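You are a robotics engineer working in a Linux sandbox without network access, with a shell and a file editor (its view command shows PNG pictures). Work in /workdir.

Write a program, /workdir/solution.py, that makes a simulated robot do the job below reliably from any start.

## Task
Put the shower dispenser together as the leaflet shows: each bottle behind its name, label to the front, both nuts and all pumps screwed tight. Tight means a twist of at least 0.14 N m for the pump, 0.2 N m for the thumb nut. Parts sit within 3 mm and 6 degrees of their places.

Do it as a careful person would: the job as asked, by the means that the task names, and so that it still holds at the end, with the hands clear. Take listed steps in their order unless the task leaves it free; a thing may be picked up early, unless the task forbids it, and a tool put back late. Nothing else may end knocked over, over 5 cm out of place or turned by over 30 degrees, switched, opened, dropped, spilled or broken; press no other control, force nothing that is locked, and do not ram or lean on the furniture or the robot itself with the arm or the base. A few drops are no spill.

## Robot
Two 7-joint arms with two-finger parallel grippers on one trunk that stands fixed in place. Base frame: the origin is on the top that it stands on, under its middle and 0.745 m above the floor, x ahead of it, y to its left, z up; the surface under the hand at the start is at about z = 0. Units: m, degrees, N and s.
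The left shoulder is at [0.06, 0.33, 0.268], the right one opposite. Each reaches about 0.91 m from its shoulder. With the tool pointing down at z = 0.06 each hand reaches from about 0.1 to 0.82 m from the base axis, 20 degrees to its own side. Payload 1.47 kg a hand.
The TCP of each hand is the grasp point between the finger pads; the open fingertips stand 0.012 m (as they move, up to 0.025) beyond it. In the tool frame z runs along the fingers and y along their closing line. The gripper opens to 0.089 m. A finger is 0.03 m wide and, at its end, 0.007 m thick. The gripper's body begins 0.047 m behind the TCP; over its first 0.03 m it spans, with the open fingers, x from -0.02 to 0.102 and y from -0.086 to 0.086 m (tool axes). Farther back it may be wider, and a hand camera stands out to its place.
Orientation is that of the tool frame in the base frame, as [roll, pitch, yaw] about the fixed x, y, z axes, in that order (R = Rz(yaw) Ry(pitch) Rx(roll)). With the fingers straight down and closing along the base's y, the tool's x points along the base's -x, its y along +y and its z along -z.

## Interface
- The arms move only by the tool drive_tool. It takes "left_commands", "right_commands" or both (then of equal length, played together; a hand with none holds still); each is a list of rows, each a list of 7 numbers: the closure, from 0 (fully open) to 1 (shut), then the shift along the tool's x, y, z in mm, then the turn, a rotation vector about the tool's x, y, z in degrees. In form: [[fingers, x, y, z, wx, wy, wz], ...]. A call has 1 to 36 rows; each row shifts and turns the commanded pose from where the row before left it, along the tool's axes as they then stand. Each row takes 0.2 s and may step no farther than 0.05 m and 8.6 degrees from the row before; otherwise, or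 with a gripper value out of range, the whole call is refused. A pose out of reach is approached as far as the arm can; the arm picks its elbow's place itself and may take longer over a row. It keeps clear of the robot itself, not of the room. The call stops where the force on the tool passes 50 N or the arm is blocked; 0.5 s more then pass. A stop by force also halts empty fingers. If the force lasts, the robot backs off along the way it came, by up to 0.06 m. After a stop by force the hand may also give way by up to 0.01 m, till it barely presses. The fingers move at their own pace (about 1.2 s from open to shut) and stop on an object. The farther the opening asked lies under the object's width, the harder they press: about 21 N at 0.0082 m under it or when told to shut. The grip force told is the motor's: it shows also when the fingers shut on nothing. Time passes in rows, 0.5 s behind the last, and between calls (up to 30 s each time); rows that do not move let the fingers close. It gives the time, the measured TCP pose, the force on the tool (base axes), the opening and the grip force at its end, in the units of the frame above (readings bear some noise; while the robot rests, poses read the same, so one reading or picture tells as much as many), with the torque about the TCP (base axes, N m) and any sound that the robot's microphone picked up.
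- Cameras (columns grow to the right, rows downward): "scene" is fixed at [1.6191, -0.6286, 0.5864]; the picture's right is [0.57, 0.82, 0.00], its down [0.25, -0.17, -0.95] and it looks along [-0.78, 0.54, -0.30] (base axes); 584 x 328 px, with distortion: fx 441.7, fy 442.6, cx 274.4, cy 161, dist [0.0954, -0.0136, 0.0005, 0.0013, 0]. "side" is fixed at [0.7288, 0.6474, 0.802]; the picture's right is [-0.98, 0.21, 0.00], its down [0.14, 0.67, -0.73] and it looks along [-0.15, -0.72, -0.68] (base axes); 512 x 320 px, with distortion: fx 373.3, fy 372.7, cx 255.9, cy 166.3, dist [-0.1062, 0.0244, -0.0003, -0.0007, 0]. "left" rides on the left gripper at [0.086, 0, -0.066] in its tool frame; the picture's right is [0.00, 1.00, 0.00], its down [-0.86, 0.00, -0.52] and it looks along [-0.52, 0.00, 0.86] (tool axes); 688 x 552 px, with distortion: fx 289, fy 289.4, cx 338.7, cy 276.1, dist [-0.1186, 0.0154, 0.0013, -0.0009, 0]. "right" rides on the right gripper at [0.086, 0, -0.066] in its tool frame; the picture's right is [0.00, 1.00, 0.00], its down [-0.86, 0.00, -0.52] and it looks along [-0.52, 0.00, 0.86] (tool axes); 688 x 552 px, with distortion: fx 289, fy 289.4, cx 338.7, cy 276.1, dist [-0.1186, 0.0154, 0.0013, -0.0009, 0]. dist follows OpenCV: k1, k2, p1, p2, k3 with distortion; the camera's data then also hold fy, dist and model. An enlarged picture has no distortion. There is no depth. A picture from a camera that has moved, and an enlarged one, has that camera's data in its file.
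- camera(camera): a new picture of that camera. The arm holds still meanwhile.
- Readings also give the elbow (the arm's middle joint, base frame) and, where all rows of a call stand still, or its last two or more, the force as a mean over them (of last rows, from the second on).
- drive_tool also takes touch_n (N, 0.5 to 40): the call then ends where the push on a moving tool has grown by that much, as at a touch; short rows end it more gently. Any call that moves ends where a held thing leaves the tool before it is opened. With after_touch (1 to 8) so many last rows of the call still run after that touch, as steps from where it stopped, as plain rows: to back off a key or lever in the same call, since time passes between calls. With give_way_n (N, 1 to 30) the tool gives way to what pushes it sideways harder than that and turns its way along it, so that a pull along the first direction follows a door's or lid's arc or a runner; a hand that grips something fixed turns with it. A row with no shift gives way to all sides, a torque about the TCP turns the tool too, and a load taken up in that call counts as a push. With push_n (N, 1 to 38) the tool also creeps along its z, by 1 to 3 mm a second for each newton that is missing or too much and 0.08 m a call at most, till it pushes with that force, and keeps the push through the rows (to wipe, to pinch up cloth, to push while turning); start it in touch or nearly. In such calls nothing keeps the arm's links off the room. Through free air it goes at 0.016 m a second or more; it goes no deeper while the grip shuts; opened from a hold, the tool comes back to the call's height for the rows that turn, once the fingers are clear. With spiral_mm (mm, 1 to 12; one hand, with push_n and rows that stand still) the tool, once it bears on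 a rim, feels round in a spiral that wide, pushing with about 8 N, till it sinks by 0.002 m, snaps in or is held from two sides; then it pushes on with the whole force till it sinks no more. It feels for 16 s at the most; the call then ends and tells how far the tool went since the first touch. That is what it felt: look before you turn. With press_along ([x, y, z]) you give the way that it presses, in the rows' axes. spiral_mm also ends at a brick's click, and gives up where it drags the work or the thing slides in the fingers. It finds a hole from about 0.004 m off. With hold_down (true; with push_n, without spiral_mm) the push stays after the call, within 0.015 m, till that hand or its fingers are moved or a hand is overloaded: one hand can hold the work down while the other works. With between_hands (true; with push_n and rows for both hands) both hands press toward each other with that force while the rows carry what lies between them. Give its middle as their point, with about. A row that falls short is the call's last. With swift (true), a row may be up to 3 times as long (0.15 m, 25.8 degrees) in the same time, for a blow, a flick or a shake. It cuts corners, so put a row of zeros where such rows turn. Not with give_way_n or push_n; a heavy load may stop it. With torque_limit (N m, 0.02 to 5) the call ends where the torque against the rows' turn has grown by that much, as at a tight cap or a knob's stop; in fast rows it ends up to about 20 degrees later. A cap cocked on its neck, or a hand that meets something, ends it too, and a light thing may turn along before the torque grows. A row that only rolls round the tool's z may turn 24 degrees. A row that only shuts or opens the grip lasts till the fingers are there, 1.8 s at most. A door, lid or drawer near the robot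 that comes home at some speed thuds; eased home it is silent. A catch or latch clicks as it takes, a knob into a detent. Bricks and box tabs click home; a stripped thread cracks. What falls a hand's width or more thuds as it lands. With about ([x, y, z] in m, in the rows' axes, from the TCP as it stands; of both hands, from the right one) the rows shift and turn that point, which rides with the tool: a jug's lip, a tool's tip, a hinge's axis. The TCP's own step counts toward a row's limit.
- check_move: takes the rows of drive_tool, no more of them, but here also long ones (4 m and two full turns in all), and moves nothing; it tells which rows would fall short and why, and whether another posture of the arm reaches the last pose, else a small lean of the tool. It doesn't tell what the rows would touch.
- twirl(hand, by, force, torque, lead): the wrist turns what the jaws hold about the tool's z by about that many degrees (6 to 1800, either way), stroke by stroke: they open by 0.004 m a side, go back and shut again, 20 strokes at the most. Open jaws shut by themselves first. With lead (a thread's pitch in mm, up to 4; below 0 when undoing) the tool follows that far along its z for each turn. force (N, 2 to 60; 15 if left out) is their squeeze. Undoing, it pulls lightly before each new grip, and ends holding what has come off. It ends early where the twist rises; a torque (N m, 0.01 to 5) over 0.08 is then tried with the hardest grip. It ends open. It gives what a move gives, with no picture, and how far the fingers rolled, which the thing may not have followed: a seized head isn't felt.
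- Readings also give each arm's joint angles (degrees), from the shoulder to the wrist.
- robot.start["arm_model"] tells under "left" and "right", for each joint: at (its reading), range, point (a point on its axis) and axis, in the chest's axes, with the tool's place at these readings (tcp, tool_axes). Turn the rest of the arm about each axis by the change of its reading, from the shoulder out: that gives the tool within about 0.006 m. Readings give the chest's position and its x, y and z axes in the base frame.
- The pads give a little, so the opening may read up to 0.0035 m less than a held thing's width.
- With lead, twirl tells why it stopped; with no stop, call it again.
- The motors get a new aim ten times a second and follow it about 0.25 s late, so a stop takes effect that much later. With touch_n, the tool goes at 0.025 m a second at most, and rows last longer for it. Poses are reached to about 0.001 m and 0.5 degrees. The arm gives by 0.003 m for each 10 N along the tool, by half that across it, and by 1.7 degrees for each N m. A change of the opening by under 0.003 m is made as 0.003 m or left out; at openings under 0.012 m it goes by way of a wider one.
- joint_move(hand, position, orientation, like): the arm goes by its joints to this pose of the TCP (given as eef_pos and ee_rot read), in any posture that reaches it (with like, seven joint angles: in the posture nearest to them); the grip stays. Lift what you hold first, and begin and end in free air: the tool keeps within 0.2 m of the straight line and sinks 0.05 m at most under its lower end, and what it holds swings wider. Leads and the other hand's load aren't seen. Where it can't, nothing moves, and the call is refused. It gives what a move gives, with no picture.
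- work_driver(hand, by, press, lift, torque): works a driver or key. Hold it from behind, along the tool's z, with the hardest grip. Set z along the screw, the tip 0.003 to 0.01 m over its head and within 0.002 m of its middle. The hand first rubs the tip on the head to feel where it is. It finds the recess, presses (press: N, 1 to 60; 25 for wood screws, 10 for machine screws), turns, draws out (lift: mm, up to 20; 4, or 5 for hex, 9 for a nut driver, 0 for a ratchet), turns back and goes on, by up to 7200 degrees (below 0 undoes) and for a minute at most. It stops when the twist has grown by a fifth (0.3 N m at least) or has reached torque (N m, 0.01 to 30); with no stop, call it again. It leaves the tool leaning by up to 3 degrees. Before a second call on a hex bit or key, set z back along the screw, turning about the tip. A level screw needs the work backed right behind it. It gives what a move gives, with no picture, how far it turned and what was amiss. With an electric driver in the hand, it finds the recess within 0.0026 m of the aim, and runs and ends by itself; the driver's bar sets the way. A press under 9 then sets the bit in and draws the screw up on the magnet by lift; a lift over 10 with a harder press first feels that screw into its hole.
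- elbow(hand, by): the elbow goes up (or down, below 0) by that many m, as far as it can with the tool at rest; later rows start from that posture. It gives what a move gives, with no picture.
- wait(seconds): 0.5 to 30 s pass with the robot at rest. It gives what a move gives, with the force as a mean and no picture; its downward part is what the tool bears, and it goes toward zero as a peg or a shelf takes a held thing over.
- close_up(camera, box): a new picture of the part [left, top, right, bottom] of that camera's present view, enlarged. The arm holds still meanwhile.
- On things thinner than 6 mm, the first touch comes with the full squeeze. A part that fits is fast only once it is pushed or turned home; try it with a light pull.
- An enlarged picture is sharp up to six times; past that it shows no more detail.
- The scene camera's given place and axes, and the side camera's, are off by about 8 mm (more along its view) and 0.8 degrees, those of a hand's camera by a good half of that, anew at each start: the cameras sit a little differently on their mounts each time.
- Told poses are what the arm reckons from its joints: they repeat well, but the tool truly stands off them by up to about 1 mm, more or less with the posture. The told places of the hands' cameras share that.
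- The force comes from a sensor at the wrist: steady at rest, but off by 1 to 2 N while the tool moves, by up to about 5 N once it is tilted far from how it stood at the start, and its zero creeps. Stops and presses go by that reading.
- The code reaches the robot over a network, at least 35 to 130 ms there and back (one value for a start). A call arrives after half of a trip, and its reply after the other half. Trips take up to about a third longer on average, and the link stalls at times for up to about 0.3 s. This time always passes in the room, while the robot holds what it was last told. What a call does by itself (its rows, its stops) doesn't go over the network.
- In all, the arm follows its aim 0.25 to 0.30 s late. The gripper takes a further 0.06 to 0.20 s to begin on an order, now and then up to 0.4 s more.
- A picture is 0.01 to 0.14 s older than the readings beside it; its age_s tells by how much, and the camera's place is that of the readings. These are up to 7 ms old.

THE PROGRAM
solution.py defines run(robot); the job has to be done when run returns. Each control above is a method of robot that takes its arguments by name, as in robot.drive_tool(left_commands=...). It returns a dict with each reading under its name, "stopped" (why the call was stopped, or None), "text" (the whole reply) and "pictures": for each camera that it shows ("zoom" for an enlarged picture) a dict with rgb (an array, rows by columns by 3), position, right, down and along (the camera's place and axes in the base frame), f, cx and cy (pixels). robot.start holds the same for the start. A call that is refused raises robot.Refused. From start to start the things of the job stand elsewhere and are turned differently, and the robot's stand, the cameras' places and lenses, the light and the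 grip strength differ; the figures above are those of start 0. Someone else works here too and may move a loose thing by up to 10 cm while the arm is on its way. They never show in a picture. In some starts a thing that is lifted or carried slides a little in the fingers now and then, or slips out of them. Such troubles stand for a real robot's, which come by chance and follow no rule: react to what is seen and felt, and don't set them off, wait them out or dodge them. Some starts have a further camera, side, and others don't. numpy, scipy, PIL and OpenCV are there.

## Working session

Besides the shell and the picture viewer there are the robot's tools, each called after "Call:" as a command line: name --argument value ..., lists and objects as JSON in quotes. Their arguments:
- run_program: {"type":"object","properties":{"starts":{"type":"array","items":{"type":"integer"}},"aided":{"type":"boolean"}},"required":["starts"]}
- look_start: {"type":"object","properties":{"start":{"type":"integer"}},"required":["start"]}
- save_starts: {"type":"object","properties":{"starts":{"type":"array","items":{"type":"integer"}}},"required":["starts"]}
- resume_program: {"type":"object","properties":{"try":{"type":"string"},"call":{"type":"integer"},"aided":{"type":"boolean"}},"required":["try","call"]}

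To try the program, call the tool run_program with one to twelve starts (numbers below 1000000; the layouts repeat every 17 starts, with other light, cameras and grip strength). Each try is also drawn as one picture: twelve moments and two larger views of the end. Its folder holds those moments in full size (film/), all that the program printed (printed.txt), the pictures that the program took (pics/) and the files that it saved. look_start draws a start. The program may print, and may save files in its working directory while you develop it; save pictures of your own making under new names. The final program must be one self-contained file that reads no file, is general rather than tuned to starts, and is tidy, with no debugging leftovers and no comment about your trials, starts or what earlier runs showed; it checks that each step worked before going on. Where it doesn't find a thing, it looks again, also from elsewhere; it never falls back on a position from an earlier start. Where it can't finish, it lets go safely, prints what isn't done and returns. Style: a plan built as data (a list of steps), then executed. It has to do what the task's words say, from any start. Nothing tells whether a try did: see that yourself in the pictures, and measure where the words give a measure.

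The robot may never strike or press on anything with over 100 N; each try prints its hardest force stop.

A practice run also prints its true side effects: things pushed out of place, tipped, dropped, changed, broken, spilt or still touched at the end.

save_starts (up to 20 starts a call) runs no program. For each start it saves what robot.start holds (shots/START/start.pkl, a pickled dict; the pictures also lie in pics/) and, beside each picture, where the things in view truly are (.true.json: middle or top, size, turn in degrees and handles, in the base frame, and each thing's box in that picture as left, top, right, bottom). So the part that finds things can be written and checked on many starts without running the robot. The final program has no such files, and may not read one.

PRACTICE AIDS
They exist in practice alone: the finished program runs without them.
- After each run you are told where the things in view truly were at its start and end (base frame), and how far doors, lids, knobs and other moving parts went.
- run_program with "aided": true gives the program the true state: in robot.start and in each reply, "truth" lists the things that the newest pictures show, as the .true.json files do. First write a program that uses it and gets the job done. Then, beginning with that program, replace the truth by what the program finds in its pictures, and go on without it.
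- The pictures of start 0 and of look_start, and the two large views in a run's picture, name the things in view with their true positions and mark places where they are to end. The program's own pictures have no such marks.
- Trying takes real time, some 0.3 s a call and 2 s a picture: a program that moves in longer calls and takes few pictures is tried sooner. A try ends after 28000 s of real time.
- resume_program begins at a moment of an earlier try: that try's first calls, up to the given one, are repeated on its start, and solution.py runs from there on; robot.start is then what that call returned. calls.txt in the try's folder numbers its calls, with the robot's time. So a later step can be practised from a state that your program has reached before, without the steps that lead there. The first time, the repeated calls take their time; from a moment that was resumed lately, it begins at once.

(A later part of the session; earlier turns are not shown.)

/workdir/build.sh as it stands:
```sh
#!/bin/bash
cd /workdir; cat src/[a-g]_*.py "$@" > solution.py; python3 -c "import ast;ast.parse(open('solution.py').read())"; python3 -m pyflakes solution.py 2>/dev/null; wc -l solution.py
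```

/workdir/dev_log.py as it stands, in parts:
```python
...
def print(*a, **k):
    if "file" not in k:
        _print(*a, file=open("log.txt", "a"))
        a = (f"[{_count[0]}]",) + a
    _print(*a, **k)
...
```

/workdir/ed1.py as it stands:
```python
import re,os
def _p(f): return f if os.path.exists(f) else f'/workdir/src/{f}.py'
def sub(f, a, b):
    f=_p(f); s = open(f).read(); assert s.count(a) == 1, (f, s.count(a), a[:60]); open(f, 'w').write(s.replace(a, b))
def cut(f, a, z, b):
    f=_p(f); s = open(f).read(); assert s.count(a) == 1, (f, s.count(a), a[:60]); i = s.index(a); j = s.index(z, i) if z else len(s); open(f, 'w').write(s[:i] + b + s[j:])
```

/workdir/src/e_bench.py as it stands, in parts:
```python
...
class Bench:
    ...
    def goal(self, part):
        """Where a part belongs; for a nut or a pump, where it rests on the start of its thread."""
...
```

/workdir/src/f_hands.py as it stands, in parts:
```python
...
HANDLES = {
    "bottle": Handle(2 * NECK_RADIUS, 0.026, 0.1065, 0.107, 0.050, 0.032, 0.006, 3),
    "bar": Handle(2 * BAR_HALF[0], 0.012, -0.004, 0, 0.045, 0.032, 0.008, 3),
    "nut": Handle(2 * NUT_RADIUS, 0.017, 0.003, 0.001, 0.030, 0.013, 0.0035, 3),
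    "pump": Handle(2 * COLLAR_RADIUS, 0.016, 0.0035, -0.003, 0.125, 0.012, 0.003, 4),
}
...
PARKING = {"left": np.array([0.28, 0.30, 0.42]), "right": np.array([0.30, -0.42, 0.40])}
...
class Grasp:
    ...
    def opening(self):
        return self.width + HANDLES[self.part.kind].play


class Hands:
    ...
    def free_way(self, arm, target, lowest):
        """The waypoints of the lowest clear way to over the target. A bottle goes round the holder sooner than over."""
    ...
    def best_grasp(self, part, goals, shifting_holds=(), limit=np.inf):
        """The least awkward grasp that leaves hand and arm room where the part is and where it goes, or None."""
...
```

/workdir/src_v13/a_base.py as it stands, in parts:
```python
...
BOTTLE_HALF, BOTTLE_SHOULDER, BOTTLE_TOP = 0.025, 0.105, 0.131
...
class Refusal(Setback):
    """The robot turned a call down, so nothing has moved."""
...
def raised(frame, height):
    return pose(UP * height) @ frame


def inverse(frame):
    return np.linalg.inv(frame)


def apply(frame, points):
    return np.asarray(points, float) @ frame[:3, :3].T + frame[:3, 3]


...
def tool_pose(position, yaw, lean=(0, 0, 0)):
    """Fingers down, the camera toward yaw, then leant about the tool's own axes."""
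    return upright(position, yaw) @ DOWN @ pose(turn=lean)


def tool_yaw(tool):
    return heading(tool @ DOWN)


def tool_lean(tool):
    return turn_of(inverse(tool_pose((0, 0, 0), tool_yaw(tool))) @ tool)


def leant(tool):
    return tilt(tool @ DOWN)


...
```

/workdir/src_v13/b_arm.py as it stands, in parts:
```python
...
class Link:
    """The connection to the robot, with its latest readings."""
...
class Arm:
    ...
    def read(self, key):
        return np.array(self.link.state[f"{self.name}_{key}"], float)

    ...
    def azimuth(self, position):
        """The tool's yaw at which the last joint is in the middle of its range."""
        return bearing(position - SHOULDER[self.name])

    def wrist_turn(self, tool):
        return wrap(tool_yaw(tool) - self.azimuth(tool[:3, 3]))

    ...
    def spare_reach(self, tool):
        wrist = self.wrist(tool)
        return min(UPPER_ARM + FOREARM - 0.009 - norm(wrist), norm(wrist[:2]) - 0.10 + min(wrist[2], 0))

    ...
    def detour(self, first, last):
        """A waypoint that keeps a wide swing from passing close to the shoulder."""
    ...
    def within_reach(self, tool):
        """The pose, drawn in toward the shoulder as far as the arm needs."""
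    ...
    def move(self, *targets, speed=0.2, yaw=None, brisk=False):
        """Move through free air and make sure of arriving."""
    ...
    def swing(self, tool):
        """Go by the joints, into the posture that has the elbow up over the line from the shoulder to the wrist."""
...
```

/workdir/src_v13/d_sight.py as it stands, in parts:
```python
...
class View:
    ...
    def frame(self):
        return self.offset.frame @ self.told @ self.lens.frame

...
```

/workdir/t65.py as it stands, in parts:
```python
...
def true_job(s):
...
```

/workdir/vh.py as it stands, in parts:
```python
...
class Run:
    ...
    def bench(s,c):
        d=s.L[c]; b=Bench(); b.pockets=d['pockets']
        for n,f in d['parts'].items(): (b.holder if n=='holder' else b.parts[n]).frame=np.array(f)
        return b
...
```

View /workdir/v/u.png

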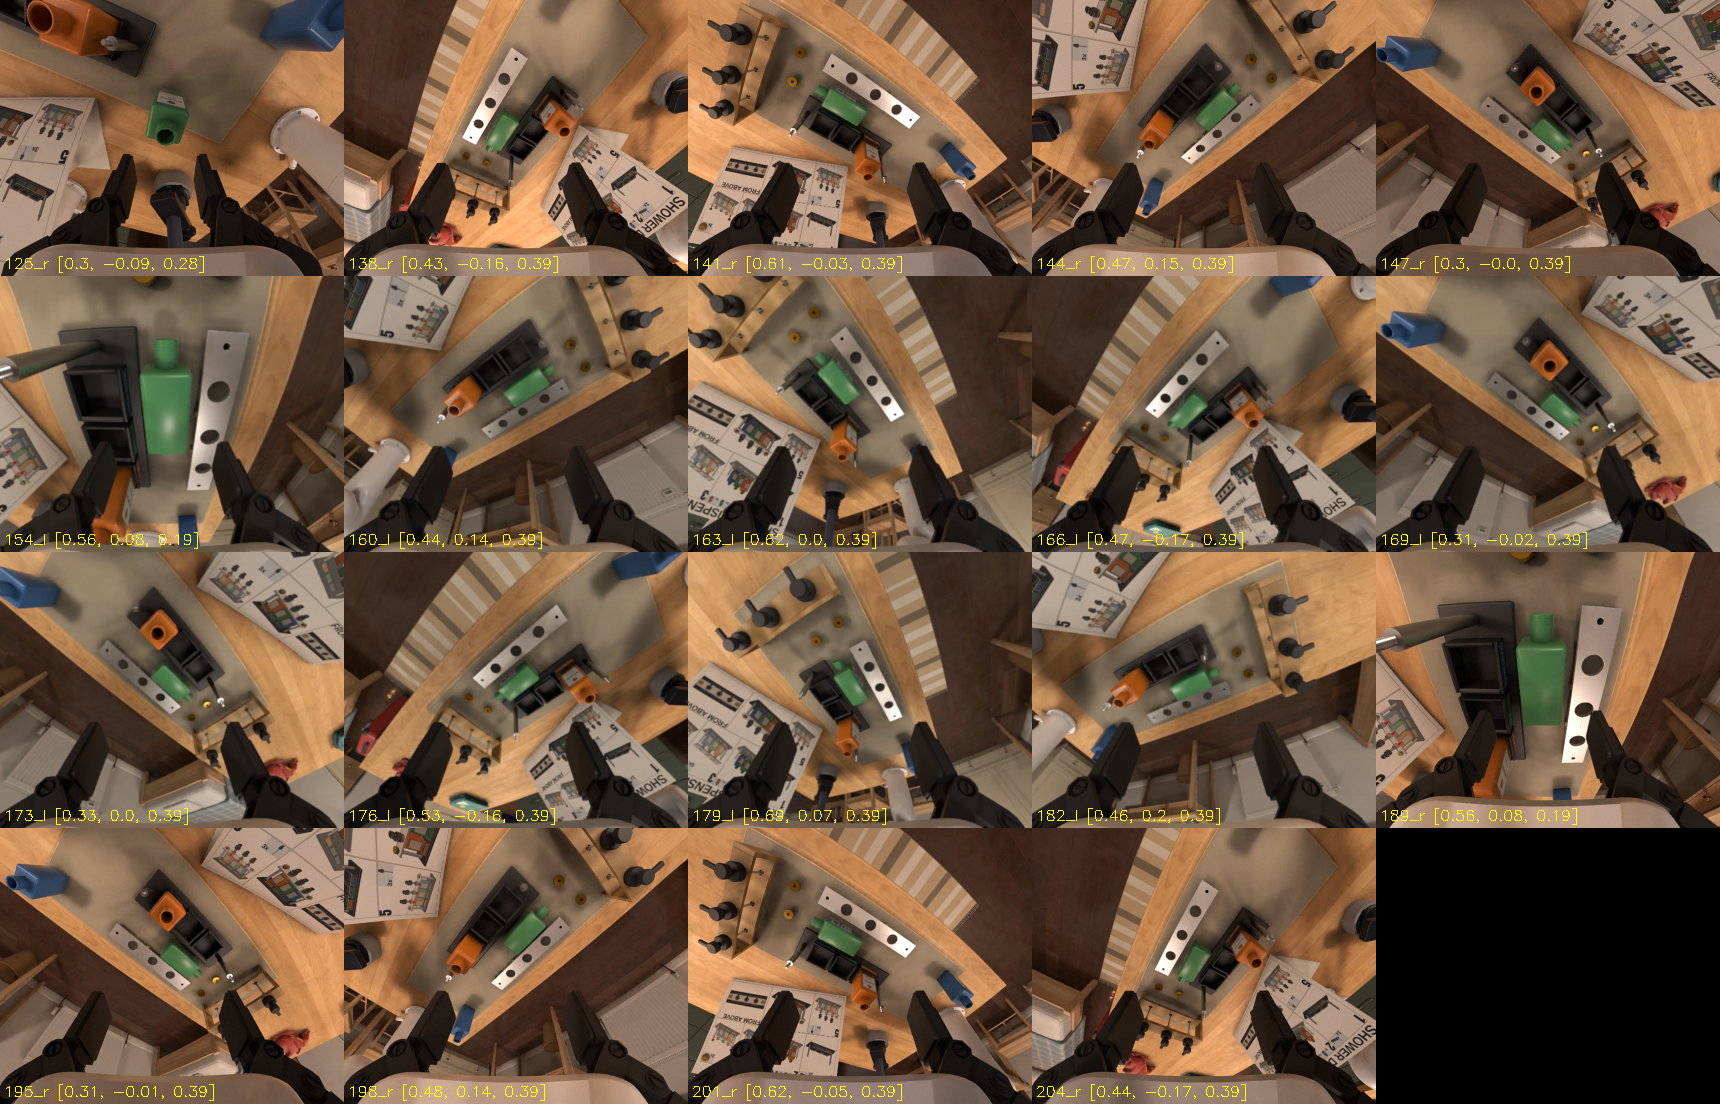

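```bash
cd /workdir && python3 - <<'E'
from vh import *
np.set_printoptions(precision=1,suppress=True)
R=Run('057_start6')
for c in (129,161,181,199):
    B=R.bench(c)
    t=[t for t in R.L[c]['truth'] if t['name']=='shower gel bottle'][0]
    print(c,{k:v for k,v in t.items() if k in('centre','yaw','tilt','size')}, 1000*apply(inverse(B.holder.frame),t['centre']), 1000*apply(inverse(B.holder.frame)@B.parts['shower gel bottle'].frame,(0,0,.0655)))
E
```

```text
129 {'centre': [0.512, 0.028, 0.034], 'size': [0.05, 0.05, 0.131], 'yaw': -53.0, 'tilt': 90} [77.4 61.7 26. ] [77.1 61.8 27.9]
161 {'centre': [0.512, 0.028, 0.034], 'size': [0.05, 0.05, 0.131], 'yaw': -53.0, 'tilt': 90} [77.4 61.7 26. ] [77.3 61.7 27.2]
181 {'centre': [0.512, 0.028, 0.034], 'size': [0.05, 0.05, 0.131], 'yaw': -53.0, 'tilt': 90} [77.4 61.7 26. ] [77.2 61.5 27.2]
199 {'centre': [0.512, 0.028, 0.034], 'size': [0.05, 0.05, 0.131], 'yaw': -53.0, 'tilt': 90} [77.4 61.7 26. ] [77.5 61.9 27.5]
```

```bash
cd /workdir && python3 - <<'E'
from ed1 import *
sub('f_hands','''        return self.width + HANDLES[self.part.kind].play
''','''        return min(self.width + HANDLES[self.part.kind].play, 2 * BOTTLE_HALF + 0.016)
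''')
E
./build.sh; cat > t123.py <<'E'
from t65 import *
np.set_printoptions(precision=3,suppress=True)
for s in range(17):
    J=true_job(s); B=J.bench; H=J.hands; f=B.holder.frame; out=[]
    for p in list(B.parts.values())[:6]:
        g=H.best_grasp(p,[B.goal(p)]); a=g.arm; H.grasp=g; o='left' if a.name=='right' else 'right'
        a.aim=raised(p.frame@g.hold,.03); last=raised(g.place,HANDLES[p.kind].lined_up)
        J.link.state[a.name+'_eef_pos']=a.aim[:3,3]; J.link.state[a.name+'_joint angles']=[0]*6+[a.side*a.wrist_turn(a.aim)]
        J.link.state[o+'_eef_pos']=PARKING[o]
        legs=H.free_way(a,last,min(a.aim[2,3],last[2,3]))
        if p.kind!='bottle': out.append(f"{a.name[0]} l{leant(last):.0f} "+' '.join(f"{np.round(1000*apply(inverse(f),t[:3,3])).astype(int).tolist()}s{1000*a.spare_reach(t):.0f}" for t in legs))
        p.frame=B.goal(p)
    print(s,' | '.join(out))
E
python3 t123.py; grep -h "left the tool\|slipped" runs/0{25,27,33,34,37,42,44,46,48,49,52,53}*/printed.txt | grep "row\|slipped" | sed 's/^\[[0-9]*\] //; s/the [a-z]* hand did not arrive//; s/; the comm.*//' | awk '{print}' | cut -c1-90 | sort | uniq -c | sort -k2
```

```text
2078 solution.py
0 r l0 [140, 0, 166]s30 [0, 0, 181]s142 | l l10 [133, 188, 179]s99 [-2, -120, 188]s75 | l l10 [55, 187, 149]s142 [2, 121, 188]s121
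1 l l0 [140, 0, 166]s46 [0, 0, 181]s161 | l l10 [116, 196, 179]s108 [2, -124, 188]s45 | l l10 [39, 202, 149]s180 [3, 121, 188]s157
2 l l0 [140, 0, 166]s46 [0, 0, 181]s161 | l l10 [137, 188, 179]s58 [2, -124, 188]s45 | l l10 [63, 194, 149]s161 [3, 121, 188]s157
3 r l0 [140, 0, 166]s30 [0, 0, 181]s142 | l l10 [100, 178, 179]s137 [-2, -120, 188]s75 | l l10 [55, 187, 149]s142 [2, 121, 188]s121
4 r l0 [140, 0, 166]s30 [0, 0, 181]s142 | l l10 [145, 176, 179]s86 [-2, -120, 188]s75 | l l10 [55, 187, 149]s142 [2, 121, 188]s121
5 l l0 [140, 0, 166]s46 [0, 0, 181]s161 | l l10 [137, 188, 179]s58 [2, -124, 188]s45 | l l10 [55, 187, 164]s168 [3, 121, 188]s157
6 r l0 [140, 0, 166]s163 [0, 0, 181]s173 | l l0 [55, 190, 192]s121 [0, -122, 192]s213 | l l10 [124, 198, 134]s93 [3, 123, 188]s147
7 l l0 [140, 0, 166]s26 [0, 0, 181]s136 | l l0 [135, 190, 177]s89 [0, -122, 186]s62 | l l10 [55, 187, 149]s160 [3, 121, 188]s141
8 r l0 [140, 0, 166]s30 [0, 0, 181]s142 | l l10 [133, 188, 179]s99 [-2, -120, 188]s75 | l l10 [55, 187, 149]s142 [2, 121, 188]s121
9 l l0 [140, 0, 166]s68 [0, 0, 181]s174 | l l10 [137, 188, 179]s94 [2, -124, 188]s47 | l l10 [55, 187, 149]s204 [3, 121, 188]s183
10 r l0 [140, 0, 166]s73 [0, 0, 181]s180 | r l10 [74, 190, 194]s29 [3, -121, 194]s184 | l l20 [135, 205, 136]s64 [5, 119, 190]s116
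11 r l0 [140, 0, 166]s7 [0, 0, 181]s114 | l l0 [135, 190, 177]s89 [0, -122, 186]s62 | l l10 [55, 187, 149]s160 [3, 121, 188]s141
12 r l0 [140, 0, 166]s163 [0, 0, 181]s173 | l l10 [135, 187, 179]s61 [3, -122, 188]s168 | l l0 [55, 190, 162]s131 [0, 122, 186]s195
13 r l0 [140, 0, 166]s30 [0, 0, 181]s142 | r l20 [139, 186, 181]s15 [-5, -124, 190]s227 | l l10 [55, 187, 149]s142 [2, 121, 188]s121
14 r l0 [140, 0, 166]s30 [0, 0, 181]s142 | r l0 [47, 165, 192]s6 [0, -122, 192]s190 | l l10 [137, 188, 119]s49 [2, 121, 188]s121
15 l l0 [141, 1, 166]s141 [0, 0, 181]s163 | l l0 [148, 186, 177]s208 [0, -122, 186]s46 | l l10 [56, 187, 164]s213 [0, 119, 188]s224
16 r l0 [140, 0, 166]s50 [0, 0, 181]s166 | r l0 [57, 171, 192]s26 [0, -122, 192]s204 | l l0 [127, 172, 132]s74 [0, 122, 186]s146
      1 NOTE heard: thud | stopped in row 10 (right hand): the held thing left the tool
      2 NOTE heard: thud | stopped in row 11 (right hand): the held thing left the tool
      1 NOTE heard: thud | stopped in row 13 (right hand): the held thing left the tool
      1 NOTE heard: thud | stopped in row 14 (right hand): the held thing left the tool
      1 NOTE heard: thud | stopped in row 16 (right hand): the held thing left the tool
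      1 NOTE heard: thud | stopped in row 18 (left hand): the held thing left the tool
      2 NOTE heard: thud | stopped in row 6 (left hand): the held thing left the tool
      1 NOTE heard: thud | stopped in row 7 (left hand): the held thing left the tool
      2 NOTE heard: thud | stopped in row 7 (right hand): the held thing left the tool
      1 lay the locking bar over the necks:  (stopped in row 4 (left hand): the held thing left th
      1 lay the locking bar over the necks:  (stopped in row 4 (right hand): the held thing left t
      1 lay the locking bar over the necks:  (stopped in row 5 (left hand): the held thing left th
      1 lay the locking bar over the necks:  (stopped in row 5 (right hand): the held thing left t
      1 lay the locking bar over the necks:  (stopped in row 6 (left hand): the held thing left th
      1 lay the locking bar over the necks:  (stopped in row 7 (right hand): the held thing left t
      1 set thumb nut 1 on its thread:  (stopped in row 13 (right hand): the held thing left the t
      1 set thumb nut 1 on its thread:  (stopped in row 18 (left hand): the held thing left the to
      2 set thumb nut 1 on its thread:  (stopped in row 4 (left hand): the held thing left the too
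      1 set thumb nut 1 on its thread:  (stopped in row 4 (right hand): the held thing left the to
      3 set thumb nut 2 on its thread:  (stopped in row 4 (left hand): the held thing left the too
      1 set thumb nut 2 on its thread:  (stopped in row 5 (left hand): the held thing left the too
      2 set thumb nut 2 on its thread:  (stopped in row 6 (left hand): the held thing left the too
      1 set thumb nut 2 on its thread:  (stopped in row 7 (left hand): the held thing left the too
      3 stand the hand soap bottle behind its name:  (stopped in row 11 (right hand): the held thi
      1 stand the hand soap bottle behind its name:  (stopped in row 14 (right hand): the held thi
      1 stand the hand soap bottle behind its name:  (stopped in row 16 (right hand): the held thi
      4 stand the hand soap bottle behind its name:  (stopped in row 4 (right hand): the held thin
      2 stand the hand soap bottle behind its name:  (stopped in row 5 (right hand): the held thin
      1 stand the hand soap bottle behind its name:  (stopped in row 7 (right hand): the held thin
      1 stand the shampoo bottle behind its name:  (stopped in row 10 (right hand): the held thing
      1 stand the shampoo bottle behind its name:  (stopped in row 11 (right hand): the held thing
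      1 stand the shampoo bottle behind its name:  (stopped in row 16 (right hand): the held thing
      7 stand the shampoo bottle behind its name:  (stopped in row 4 (right hand): the held thing 
      1 stand the shampoo bottle behind its name:  (stopped in row 7 (right hand): the held thing 
      1 stand the shower gel bottle behind its name:  (stopped in row 10 (right hand): the held th
      1 stand the shower gel bottle behind its name:  (stopped in row 4 (right hand): the held thi
      1 stand the shower gel bottle behind its name:  (stopped in row 5 (right hand): the held thi
```

```bash
cd /workdir && ./build.sh && diff <(cat src_v13/[a-g]_*.py) solution.py; cat dev_exp5.py; ls runs | tail -3
```

```text
2078 solution.py
1206c1206
<         """Bare places on the board, the nearest to the part first."""
---
>         """Bare places on the board that are not close under the robot, the nearest to the part first."""
1210c1210
<         spots = [spot for spot in spots if clearance(room + spot, boxes) > 0.005]
---
>         spots = [spot for spot in spots if spot[0] > 0.2 and clearance(room + spot, boxes) > 0.005]
1263a1264
> LANE = 0.078
1382c1383
<         return self.width + HANDLES[self.part.kind].play
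---
>         return min(self.width + HANDLES[self.part.kind].play, 2 * BOTTLE_HALF + 0.016)
1419,1421c1420,1429
<     def travel(self, arm, target):
<         """Rise enough to clear everything, cross over and come down. High, far or sharply turning moves
<         go by the joints, which keeps the elbow up; with a load, only the turning ones do."""
---
>     def lane(self, arm, *ends):
>         """Waypoints that lead along the front of the holder, as far as they are in easy reach."""
>         holder, stops = self.bench.holder.frame, []
>         for end in ends:
>             x, y, _ = apply(inverse(holder), end[:3, 3])
>             stops.append(pose(holder[:3, :2] @ (LANE - x, np.clip(y, -0.17, 0.17) - y)) @ end)
>         return [stop for stop in stops if arm.spare_reach(stop) > 0.02 and not self.nearness_to_leaflet(arm, stop)]
> 
>     def free_way(self, arm, target, lowest):
>         """The waypoints of the lowest clear way to over the target. A bottle goes round the holder sooner than over."""
1426,1435c1434,1437
<         start, best = arm.aim, (-np.inf, 0, [])
<         turning = max(leant(start), leant(target)) > 35 and norm(turn_of(inverse(start) @ target)) > 20
<         high, far = start[2, 3] > LOOKING_HEIGHT - 0.01, norm((target - start)[:2, 3]) > 0.15
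<         by_joints = turning or (not load and (high or far or arm.strayed))
<         lowest = min(start[2, 3], target[2, 3], 0.36)
<         if by_joints:
<             lowest = 0.36 if load and load.part.kind != "nut" else LOOKING_HEIGHT
<         for height in np.arange(lowest, 0.40, 0.015):
<             first, last = (arm.within_reach(raised(tool, max(0, height - tool[2, 3]))) for tool in (start, target))
<             legs = [first, *arm.detour(first, last), last]
---
>         ways, best = (False, True) if load and load.part.kind == "bottle" else (False,), (-np.inf, 0, [])
>         for height, by_lane in product(np.arange(lowest, 0.40, 0.015), ways):
>             first, last = (arm.within_reach(raised(tool, max(0, height - tool[2, 3]))) for tool in (arm.aim, target))
>             legs = [first, *(self.lane(arm, first, last) if by_lane else arm.detour(first, last)), last]
1446c1448,1460
<         pace = {"speed": 0.15} if load else {"speed": 0.3, "brisk": True}
---
>         return legs
> 
>     def travel(self, arm, target):
>         """Rise enough to clear everything, cross over and come down. High, far or sharply turning moves
>         go by the joints, which keeps the elbow up; with a load, only the turning ones do."""
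>         start, load = arm.aim, self.grasp
>         turning = max(leant(start), leant(target)) > 35 and norm(turn_of(inverse(start) @ target)) > 20
>         high, far = start[2, 3] > LOOKING_HEIGHT - 0.01, norm((target - start)[:2, 3]) > 0.15
>         by_joints = turning or (not load and (high or far or arm.strayed))
>         lowest = min(start[2, 3], target[2, 3], 0.36)
>         if by_joints:
>             lowest = 0.36 if load and load.part.kind != "nut" else LOOKING_HEIGHT
>         legs = self.free_way(arm, target, lowest)
1448c1462,1469
<             arm.move(*legs, *[target] * bool(load), **pace)
---
>             arm.move(*legs, *[target] * bool(load), speed=0.15 if load else 0.3, brisk=not load)
>         elif load:
>             arm.move(legs[0], speed=0.15)
>             try:
>                 arm.swing(arm.within_reach(tool_pose(legs[-1][:3, 3], tool_yaw(legs[-1]))))
>                 arm.swing(legs[-1])
>             except Refusal:
>                 arm.move(*legs[1:], speed=0.15)
1451c1472
<                 arm.move(legs[0], **pace)
---
>                 arm.move(legs[0], speed=0.3, brisk=True)
1453c1474
<                 if load or arm.position[2] < 0.28:
---
>                 if arm.position[2] < 0.28:
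1455,1456d1475
<             if load:
<                 arm.swing(arm.within_reach(tool_pose(legs[-1][:3, 3], tool_yaw(legs[-1]))))
1839c1858,1859
<                 if not bench.find(part, showing(closer, part), [part.frame], any_rest=True, sure=0.95):
---
>                 telling = showing(closer if len(closer) > 1 else closer + views, part)
>                 if not bench.find(part, telling, [part.frame], any_rest=True, sure=0.95):


def run(robot):
    link = Link(robot); arm = Arm(link, "right"); arm.closure = 1.0
    def say(t): print(t, np.round(arm.position, 3).tolist(), "yaw", round(arm.wrist_turn(arm.tool)), "lean", tool_lean(arm.tool).round().tolist(), "j", arm.read("joint angles").round().tolist(), "wrist", np.round(arm.wrist(arm.tool), 3).tolist(), "spare", round(arm.spare_reach(arm.tool), 3), "op", arm.opening)
    say("start")
    print([x for x in robot.start["text"].split("\n") if not x.startswith(("t:", "left", "right_", "chest"))])
057_start3
057_start6
057_start8
```

```bash
cd /workdir && sed -n 112,128p runs/053_start159/calls.txt | cut -c1-260
```

```text
112 250.3 s drive_tool
113 250.4 s camera
114 251.5 s drive_tool
115 255.1 s drive_tool
116 256.5 s drive_tool
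117 257.9 s drive_tool
118 261.0 s drive_tool
119 262.6 s drive_tool
120 263.4 s drive_tool
121 271.3 s drive_tool
122 279.2 s drive_tool
123 280.4 s drive_tool
124 282.0 s drive_tool
125 284.5 s drive_tool
126 287.2 s joint_move
127 288.6 s drive_tool
128 288.7 s camera
```

```bash
cd /workdir && cat > dev_exp6.py <<'E'


def run(robot):
    link = Link(robot); arm = Arm(link, "right"); arm.closure = 1.0
    def say(t): print(t, np.round(arm.position, 3).tolist(), "yaw", round(arm.wrist_turn(arm.tool)), "lean", tool_lean(arm.tool).round().tolist(), "j", arm.read("joint angles").round().tolist(), "elbow", arm.read("elbow").tolist(), "op", arm.opening)
    say("start")
    spot = np.array([0.29, -0.18, 0.36]); l = tool_lean(arm.tool)[1]
    last = tool_pose(spot, arm.azimuth(spot) + arm.wrist_turn(arm.tool), (0, -30 * np.sign(l), 0))
    try:
        arm.swing(arm.within_reach(tool_pose(spot, tool_yaw(last)))); say("swung")
    except Refusal as r:
        print(r)
        arm.move(*arm.detour(arm.aim, last), last, speed=0.15)
    say("end")
    print([x for x in link.state["text"].split("\n") if not x.startswith(("t:", "left", "right_", "chest"))])
E
./build.sh dev_exp6.py
```

```text
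2093 solution.py
```

Call:
resume_program --try "053_start159" --call 118

```text
start 159: the program ran to its end; ended at 264 s after 1 calls; force stops 0; side effects: sd shampoo is still touched; picture: runs/058_start159/film.png
truly, at the start (base frame, m): shampoo bottle middle [0.263, -0.175, 0.075], turned 51.0 degrees; shower gel bottle middle [0.221, -0.064, 0.075], turned 56.0 degrees; hand soap bottle middle [0.286, -0.28, 0.075], turned 49.0 degrees; locking bar middle [0.513, -0.06, 0.024], turned 45.0 degrees; pump middle [0.695, 0.15, 0.091], turned 135.0 degrees; pump middle [0.642, 0.203, 0.091], turned 135.0 degrees; pump middle [0.588, 0.256, 0.091], turned 135.0 degrees; thumb nut middle [0.644, 0.093, 0.017], turned 11.0 degrees; thumb nut middle [0.587, 0.134, 0.017], turned 45.0 degrees; shower dispenser leaflet middle [0.269, 0.297, 0.133], turned 67.0 degrees; dispenser holder middle [0.414, 0.039, 0.077], turned 45.0 degrees; beige work board middle [0.445, 0.007, 0.061], turned 45.0 degrees
truly, at the end (base frame, m): shampoo bottle middle [0.308, -0.201, 0.297], turned -50.0 degrees; shower gel bottle middle [0.221, -0.064, 0.075], turned 56.0 degrees; hand soap bottle middle [0.286, -0.28, 0.075], turned 49.0 degrees; locking bar middle [0.513, -0.06, 0.024], turned 45.0 degrees; pump middle [0.695, 0.15, 0.091], turned 135.0 degrees; pump middle [0.642, 0.203, 0.091], turned 135.0 degrees; pump middle [0.588, 0.256, 0.091], turned 135.0 degrees; thumb nut middle [0.644, 0.093, 0.017], turned 11.0 degrees; thumb nut middle [0.587, 0.134, 0.017], turned 45.0 degrees; shower dispenser leaflet middle [0.269, 0.297, 0.133], turned 67.0 degrees; dispenser holder middle [0.414, 0.039, 0.077], turned 45.0 degrees; beige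 work board middle [0.445, 0.007, 0.061], turned 45.0 degrees
start [0.108, -0.169, 0.36] yaw -83 lean [0.0, 60.0, -0.0] j [114.0, -42.0, 15.0, 144.0, -36.0, 119.0, 126.0] elbow [0.1139, -0.4811, 0.5191] op 0.0231
swung [0.29, -0.18, 0.36] yaw -83 lean [-0.0, -0.0, 0.0] j [31.0, -39.0, 1.0, 129.0, 1.0, 90.0, 82.0] elbow [-0.0629, -0.4031, 0.5289] op 0.0231
end [0.29, -0.18, 0.36] yaw -83 lean [-0.0, -0.0, 0.0] j [31.0, -39.0, 1.0, 129.0, 1.0, 90.0, 82.0] elbow [-0.0629, -0.4031, 0.5289] op 0.0231
[]
```

```bash
cd /workdir && python3 - <<'E'
from ed1 import *
sub('dev_exp6.py','arm.azimuth(spot) + arm.wrist_turn(arm.tool),','arm.azimuth(spot) + 60,')
sub('dev_exp6.py','        arm.swing(arm.within_reach(tool_pose(spot, tool_yaw(last)))); say("swung")\n','        raise Refusal("forced")\n')
E
./build.sh dev_exp6.py
```

```text
2093 solution.py
```

Call:
resume_program --try "053_start159" --call 118

```text
start 159: the program ran to its end; ended at 267 s after 1 calls; force stops 0; side effects: none; picture: runs/059_start159/film.png
truly, at the start (base frame, m): shampoo bottle middle [0.263, -0.175, 0.075], turned 51.0 degrees; shower gel bottle middle [0.221, -0.064, 0.075], turned 56.0 degrees; hand soap bottle middle [0.286, -0.28, 0.075], turned 49.0 degrees; locking bar middle [0.513, -0.06, 0.024], turned 45.0 degrees; pump middle [0.695, 0.15, 0.091], turned 135.0 degrees; pump middle [0.642, 0.203, 0.091], turned 135.0 degrees; pump middle [0.588, 0.256, 0.091], turned 135.0 degrees; thumb nut middle [0.644, 0.093, 0.017], turned 11.0 degrees; thumb nut middle [0.587, 0.134, 0.017], turned 45.0 degrees; shower dispenser leaflet middle [0.269, 0.297, 0.133], turned 67.0 degrees; dispenser holder middle [0.414, 0.039, 0.077], turned 45.0 degrees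; beige work board middle [0.445, 0.007, 0.061], turned 45.0 degrees
truly, at the end (base frame, m): shampoo bottle middle [0.155, -0.188, 0.034], turned 130.0 degrees; shower gel bottle middle [0.221, -0.064, 0.075], turned 56.0 degrees; hand soap bottle middle [0.286, -0.28, 0.075], turned 49.0 degrees; locking bar middle [0.513, -0.06, 0.024], turned 45.0 degrees; pump middle [0.695, 0.15, 0.091], turned 135.0 degrees; pump middle [0.642, 0.203, 0.091], turned 135.0 degrees; pump middle [0.588, 0.256, 0.091], turned 135.0 degrees; thumb nut middle [0.644, 0.093, 0.017], turned 11.0 degrees; thumb nut middle [0.587, 0.134, 0.017], turned 45.0 degrees; shower dispenser leaflet middle [0.269, 0.297, 0.133], turned 67.0 degrees; dispenser holder middle [0.414, 0.039, 0.077], turned 45.0 degrees; beige work board middle [0.445, 0.007, 0.061], turned 45.0 degrees
start [0.108, -0.169, 0.36] yaw -83 lean [0.0, 60.0, -0.0] j [114.0, -42.0, 15.0, 144.0, -36.0, 119.0, 126.0] elbow [0.1139, -0.4811, 0.5191] op 0.0
forced
end [0.29, -0.181, 0.361] yaw 60 lean [-0.0, -30.0, 0.0] j [157.0, -71.0, -47.0, 109.0, -42.0, 149.0, 19.0] elbow [0.3181, -0.3981, 0.3989] op 0.0
["right joints allow a turn about the tool's z of: [210.0, -190.0]"]
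```

```bash
cd /workdir && python3 - <<'E'
from ed1 import *
sub('f_hands','''            try:
                arm.swing(arm.within_reach(tool_pose(legs[-1][:3, 3], tool_yaw(legs[-1]))))
                arm.swing(legs[-1])
            except Refusal:
                arm.move(*legs[1:], speed=0.15)
''','''            plumb = arm.within_reach(tool_pose(legs[-1][:3, 3], tool_yaw(legs[-1])))
            try:
                arm.swing(plumb)
            except Refusal:
                arm.move(*legs[1:-1], plumb, speed=0.15)
            arm.swing(legs[-1])
''')
sub('dev_exp6.py','        arm.move(*arm.detour(arm.aim, last), last, speed=0.15)\n','        arm.move(*arm.detour(arm.aim, last), tool_pose(spot, tool_yaw(last)), speed=0.15); say("rows"); arm.swing(last)\n')
E
./build.sh dev_exp6.py
```

```text
2094 solution.py
```

Call:
resume_program --try "053_start159" --call 118

```text
start 159: the program ran to its end; ended at 270 s after 3 calls; force stops 0; side effects: sd shampoo is still touched; picture: runs/060_start159/film.png
truly, at the start (base frame, m): shampoo bottle middle [0.263, -0.175, 0.075], turned 51.0 degrees; shower gel bottle middle [0.221, -0.064, 0.075], turned 56.0 degrees; hand soap bottle middle [0.286, -0.28, 0.075], turned 49.0 degrees; locking bar middle [0.513, -0.06, 0.024], turned 45.0 degrees; pump middle [0.695, 0.15, 0.091], turned 135.0 degrees; pump middle [0.642, 0.203, 0.091], turned 135.0 degrees; pump middle [0.588, 0.256, 0.091], turned 135.0 degrees; thumb nut middle [0.644, 0.093, 0.017], turned 11.0 degrees; thumb nut middle [0.587, 0.134, 0.017], turned 45.0 degrees; shower dispenser leaflet middle [0.269, 0.297, 0.133], turned 67.0 degrees; dispenser holder middle [0.414, 0.039, 0.077], turned 45.0 degrees; beige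 work board middle [0.445, 0.007, 0.061], turned 45.0 degrees
truly, at the end (base frame, m): shampoo bottle middle [0.291, -0.189, 0.288], turned 93.0 degrees; shower gel bottle middle [0.221, -0.064, 0.075], turned 56.0 degrees; hand soap bottle middle [0.286, -0.28, 0.075], turned 49.0 degrees; locking bar middle [0.513, -0.06, 0.024], turned 45.0 degrees; pump middle [0.695, 0.15, 0.091], turned 135.0 degrees; pump middle [0.642, 0.203, 0.091], turned 135.0 degrees; pump middle [0.588, 0.256, 0.091], turned 135.0 degrees; thumb nut middle [0.644, 0.093, 0.017], turned 11.0 degrees; thumb nut middle [0.587, 0.134, 0.017], turned 45.0 degrees; shower dispenser leaflet middle [0.269, 0.297, 0.133], turned 67.0 degrees; dispenser holder middle [0.414, 0.039, 0.077], turned 45.0 degrees; beige work board middle [0.445, 0.007, 0.061], turned 45.0 degrees
start [0.108, -0.169, 0.36] yaw -83 lean [0.0, 60.0, -0.0] j [114.0, -42.0, 15.0, 144.0, -36.0, 119.0, 126.0] elbow [0.1139, -0.4811, 0.5191] op 0.0231
forced
rows [0.29, -0.18, 0.36] yaw 60 lean [-0.0, -0.0, -0.0] j [153.0, -90.0, -29.0, 120.0, -49.0, 140.0, 19.0] elbow [0.3331, -0.4411, 0.3119] op 0.0231
end [0.29, -0.18, 0.36] yaw 60 lean [-0.0, -30.0, 0.0] j [52.0, -23.0, -0.0, 119.0, -20.0, 107.0, -43.0] elbow [0.02, -0.3828, 0.558] op 0.0231
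['right hand out of reach, approached as far as the arm can: row 1']
```

```bash
cd /workdir && ./build.sh && awk 'length>120' solution.py | wc -l && python3 -m py_compile solution.py && (python3 -m pyflakes solution.py 2>&1 | head -3); cp -r src src_v14; cp solution.py final_v14.py; md5sum solution.py
```

```text
2079 solution.py
0
python3.13: No module named pyflakes
622f40de599cde64ecdb18ebcf8324ac  solution.py
```

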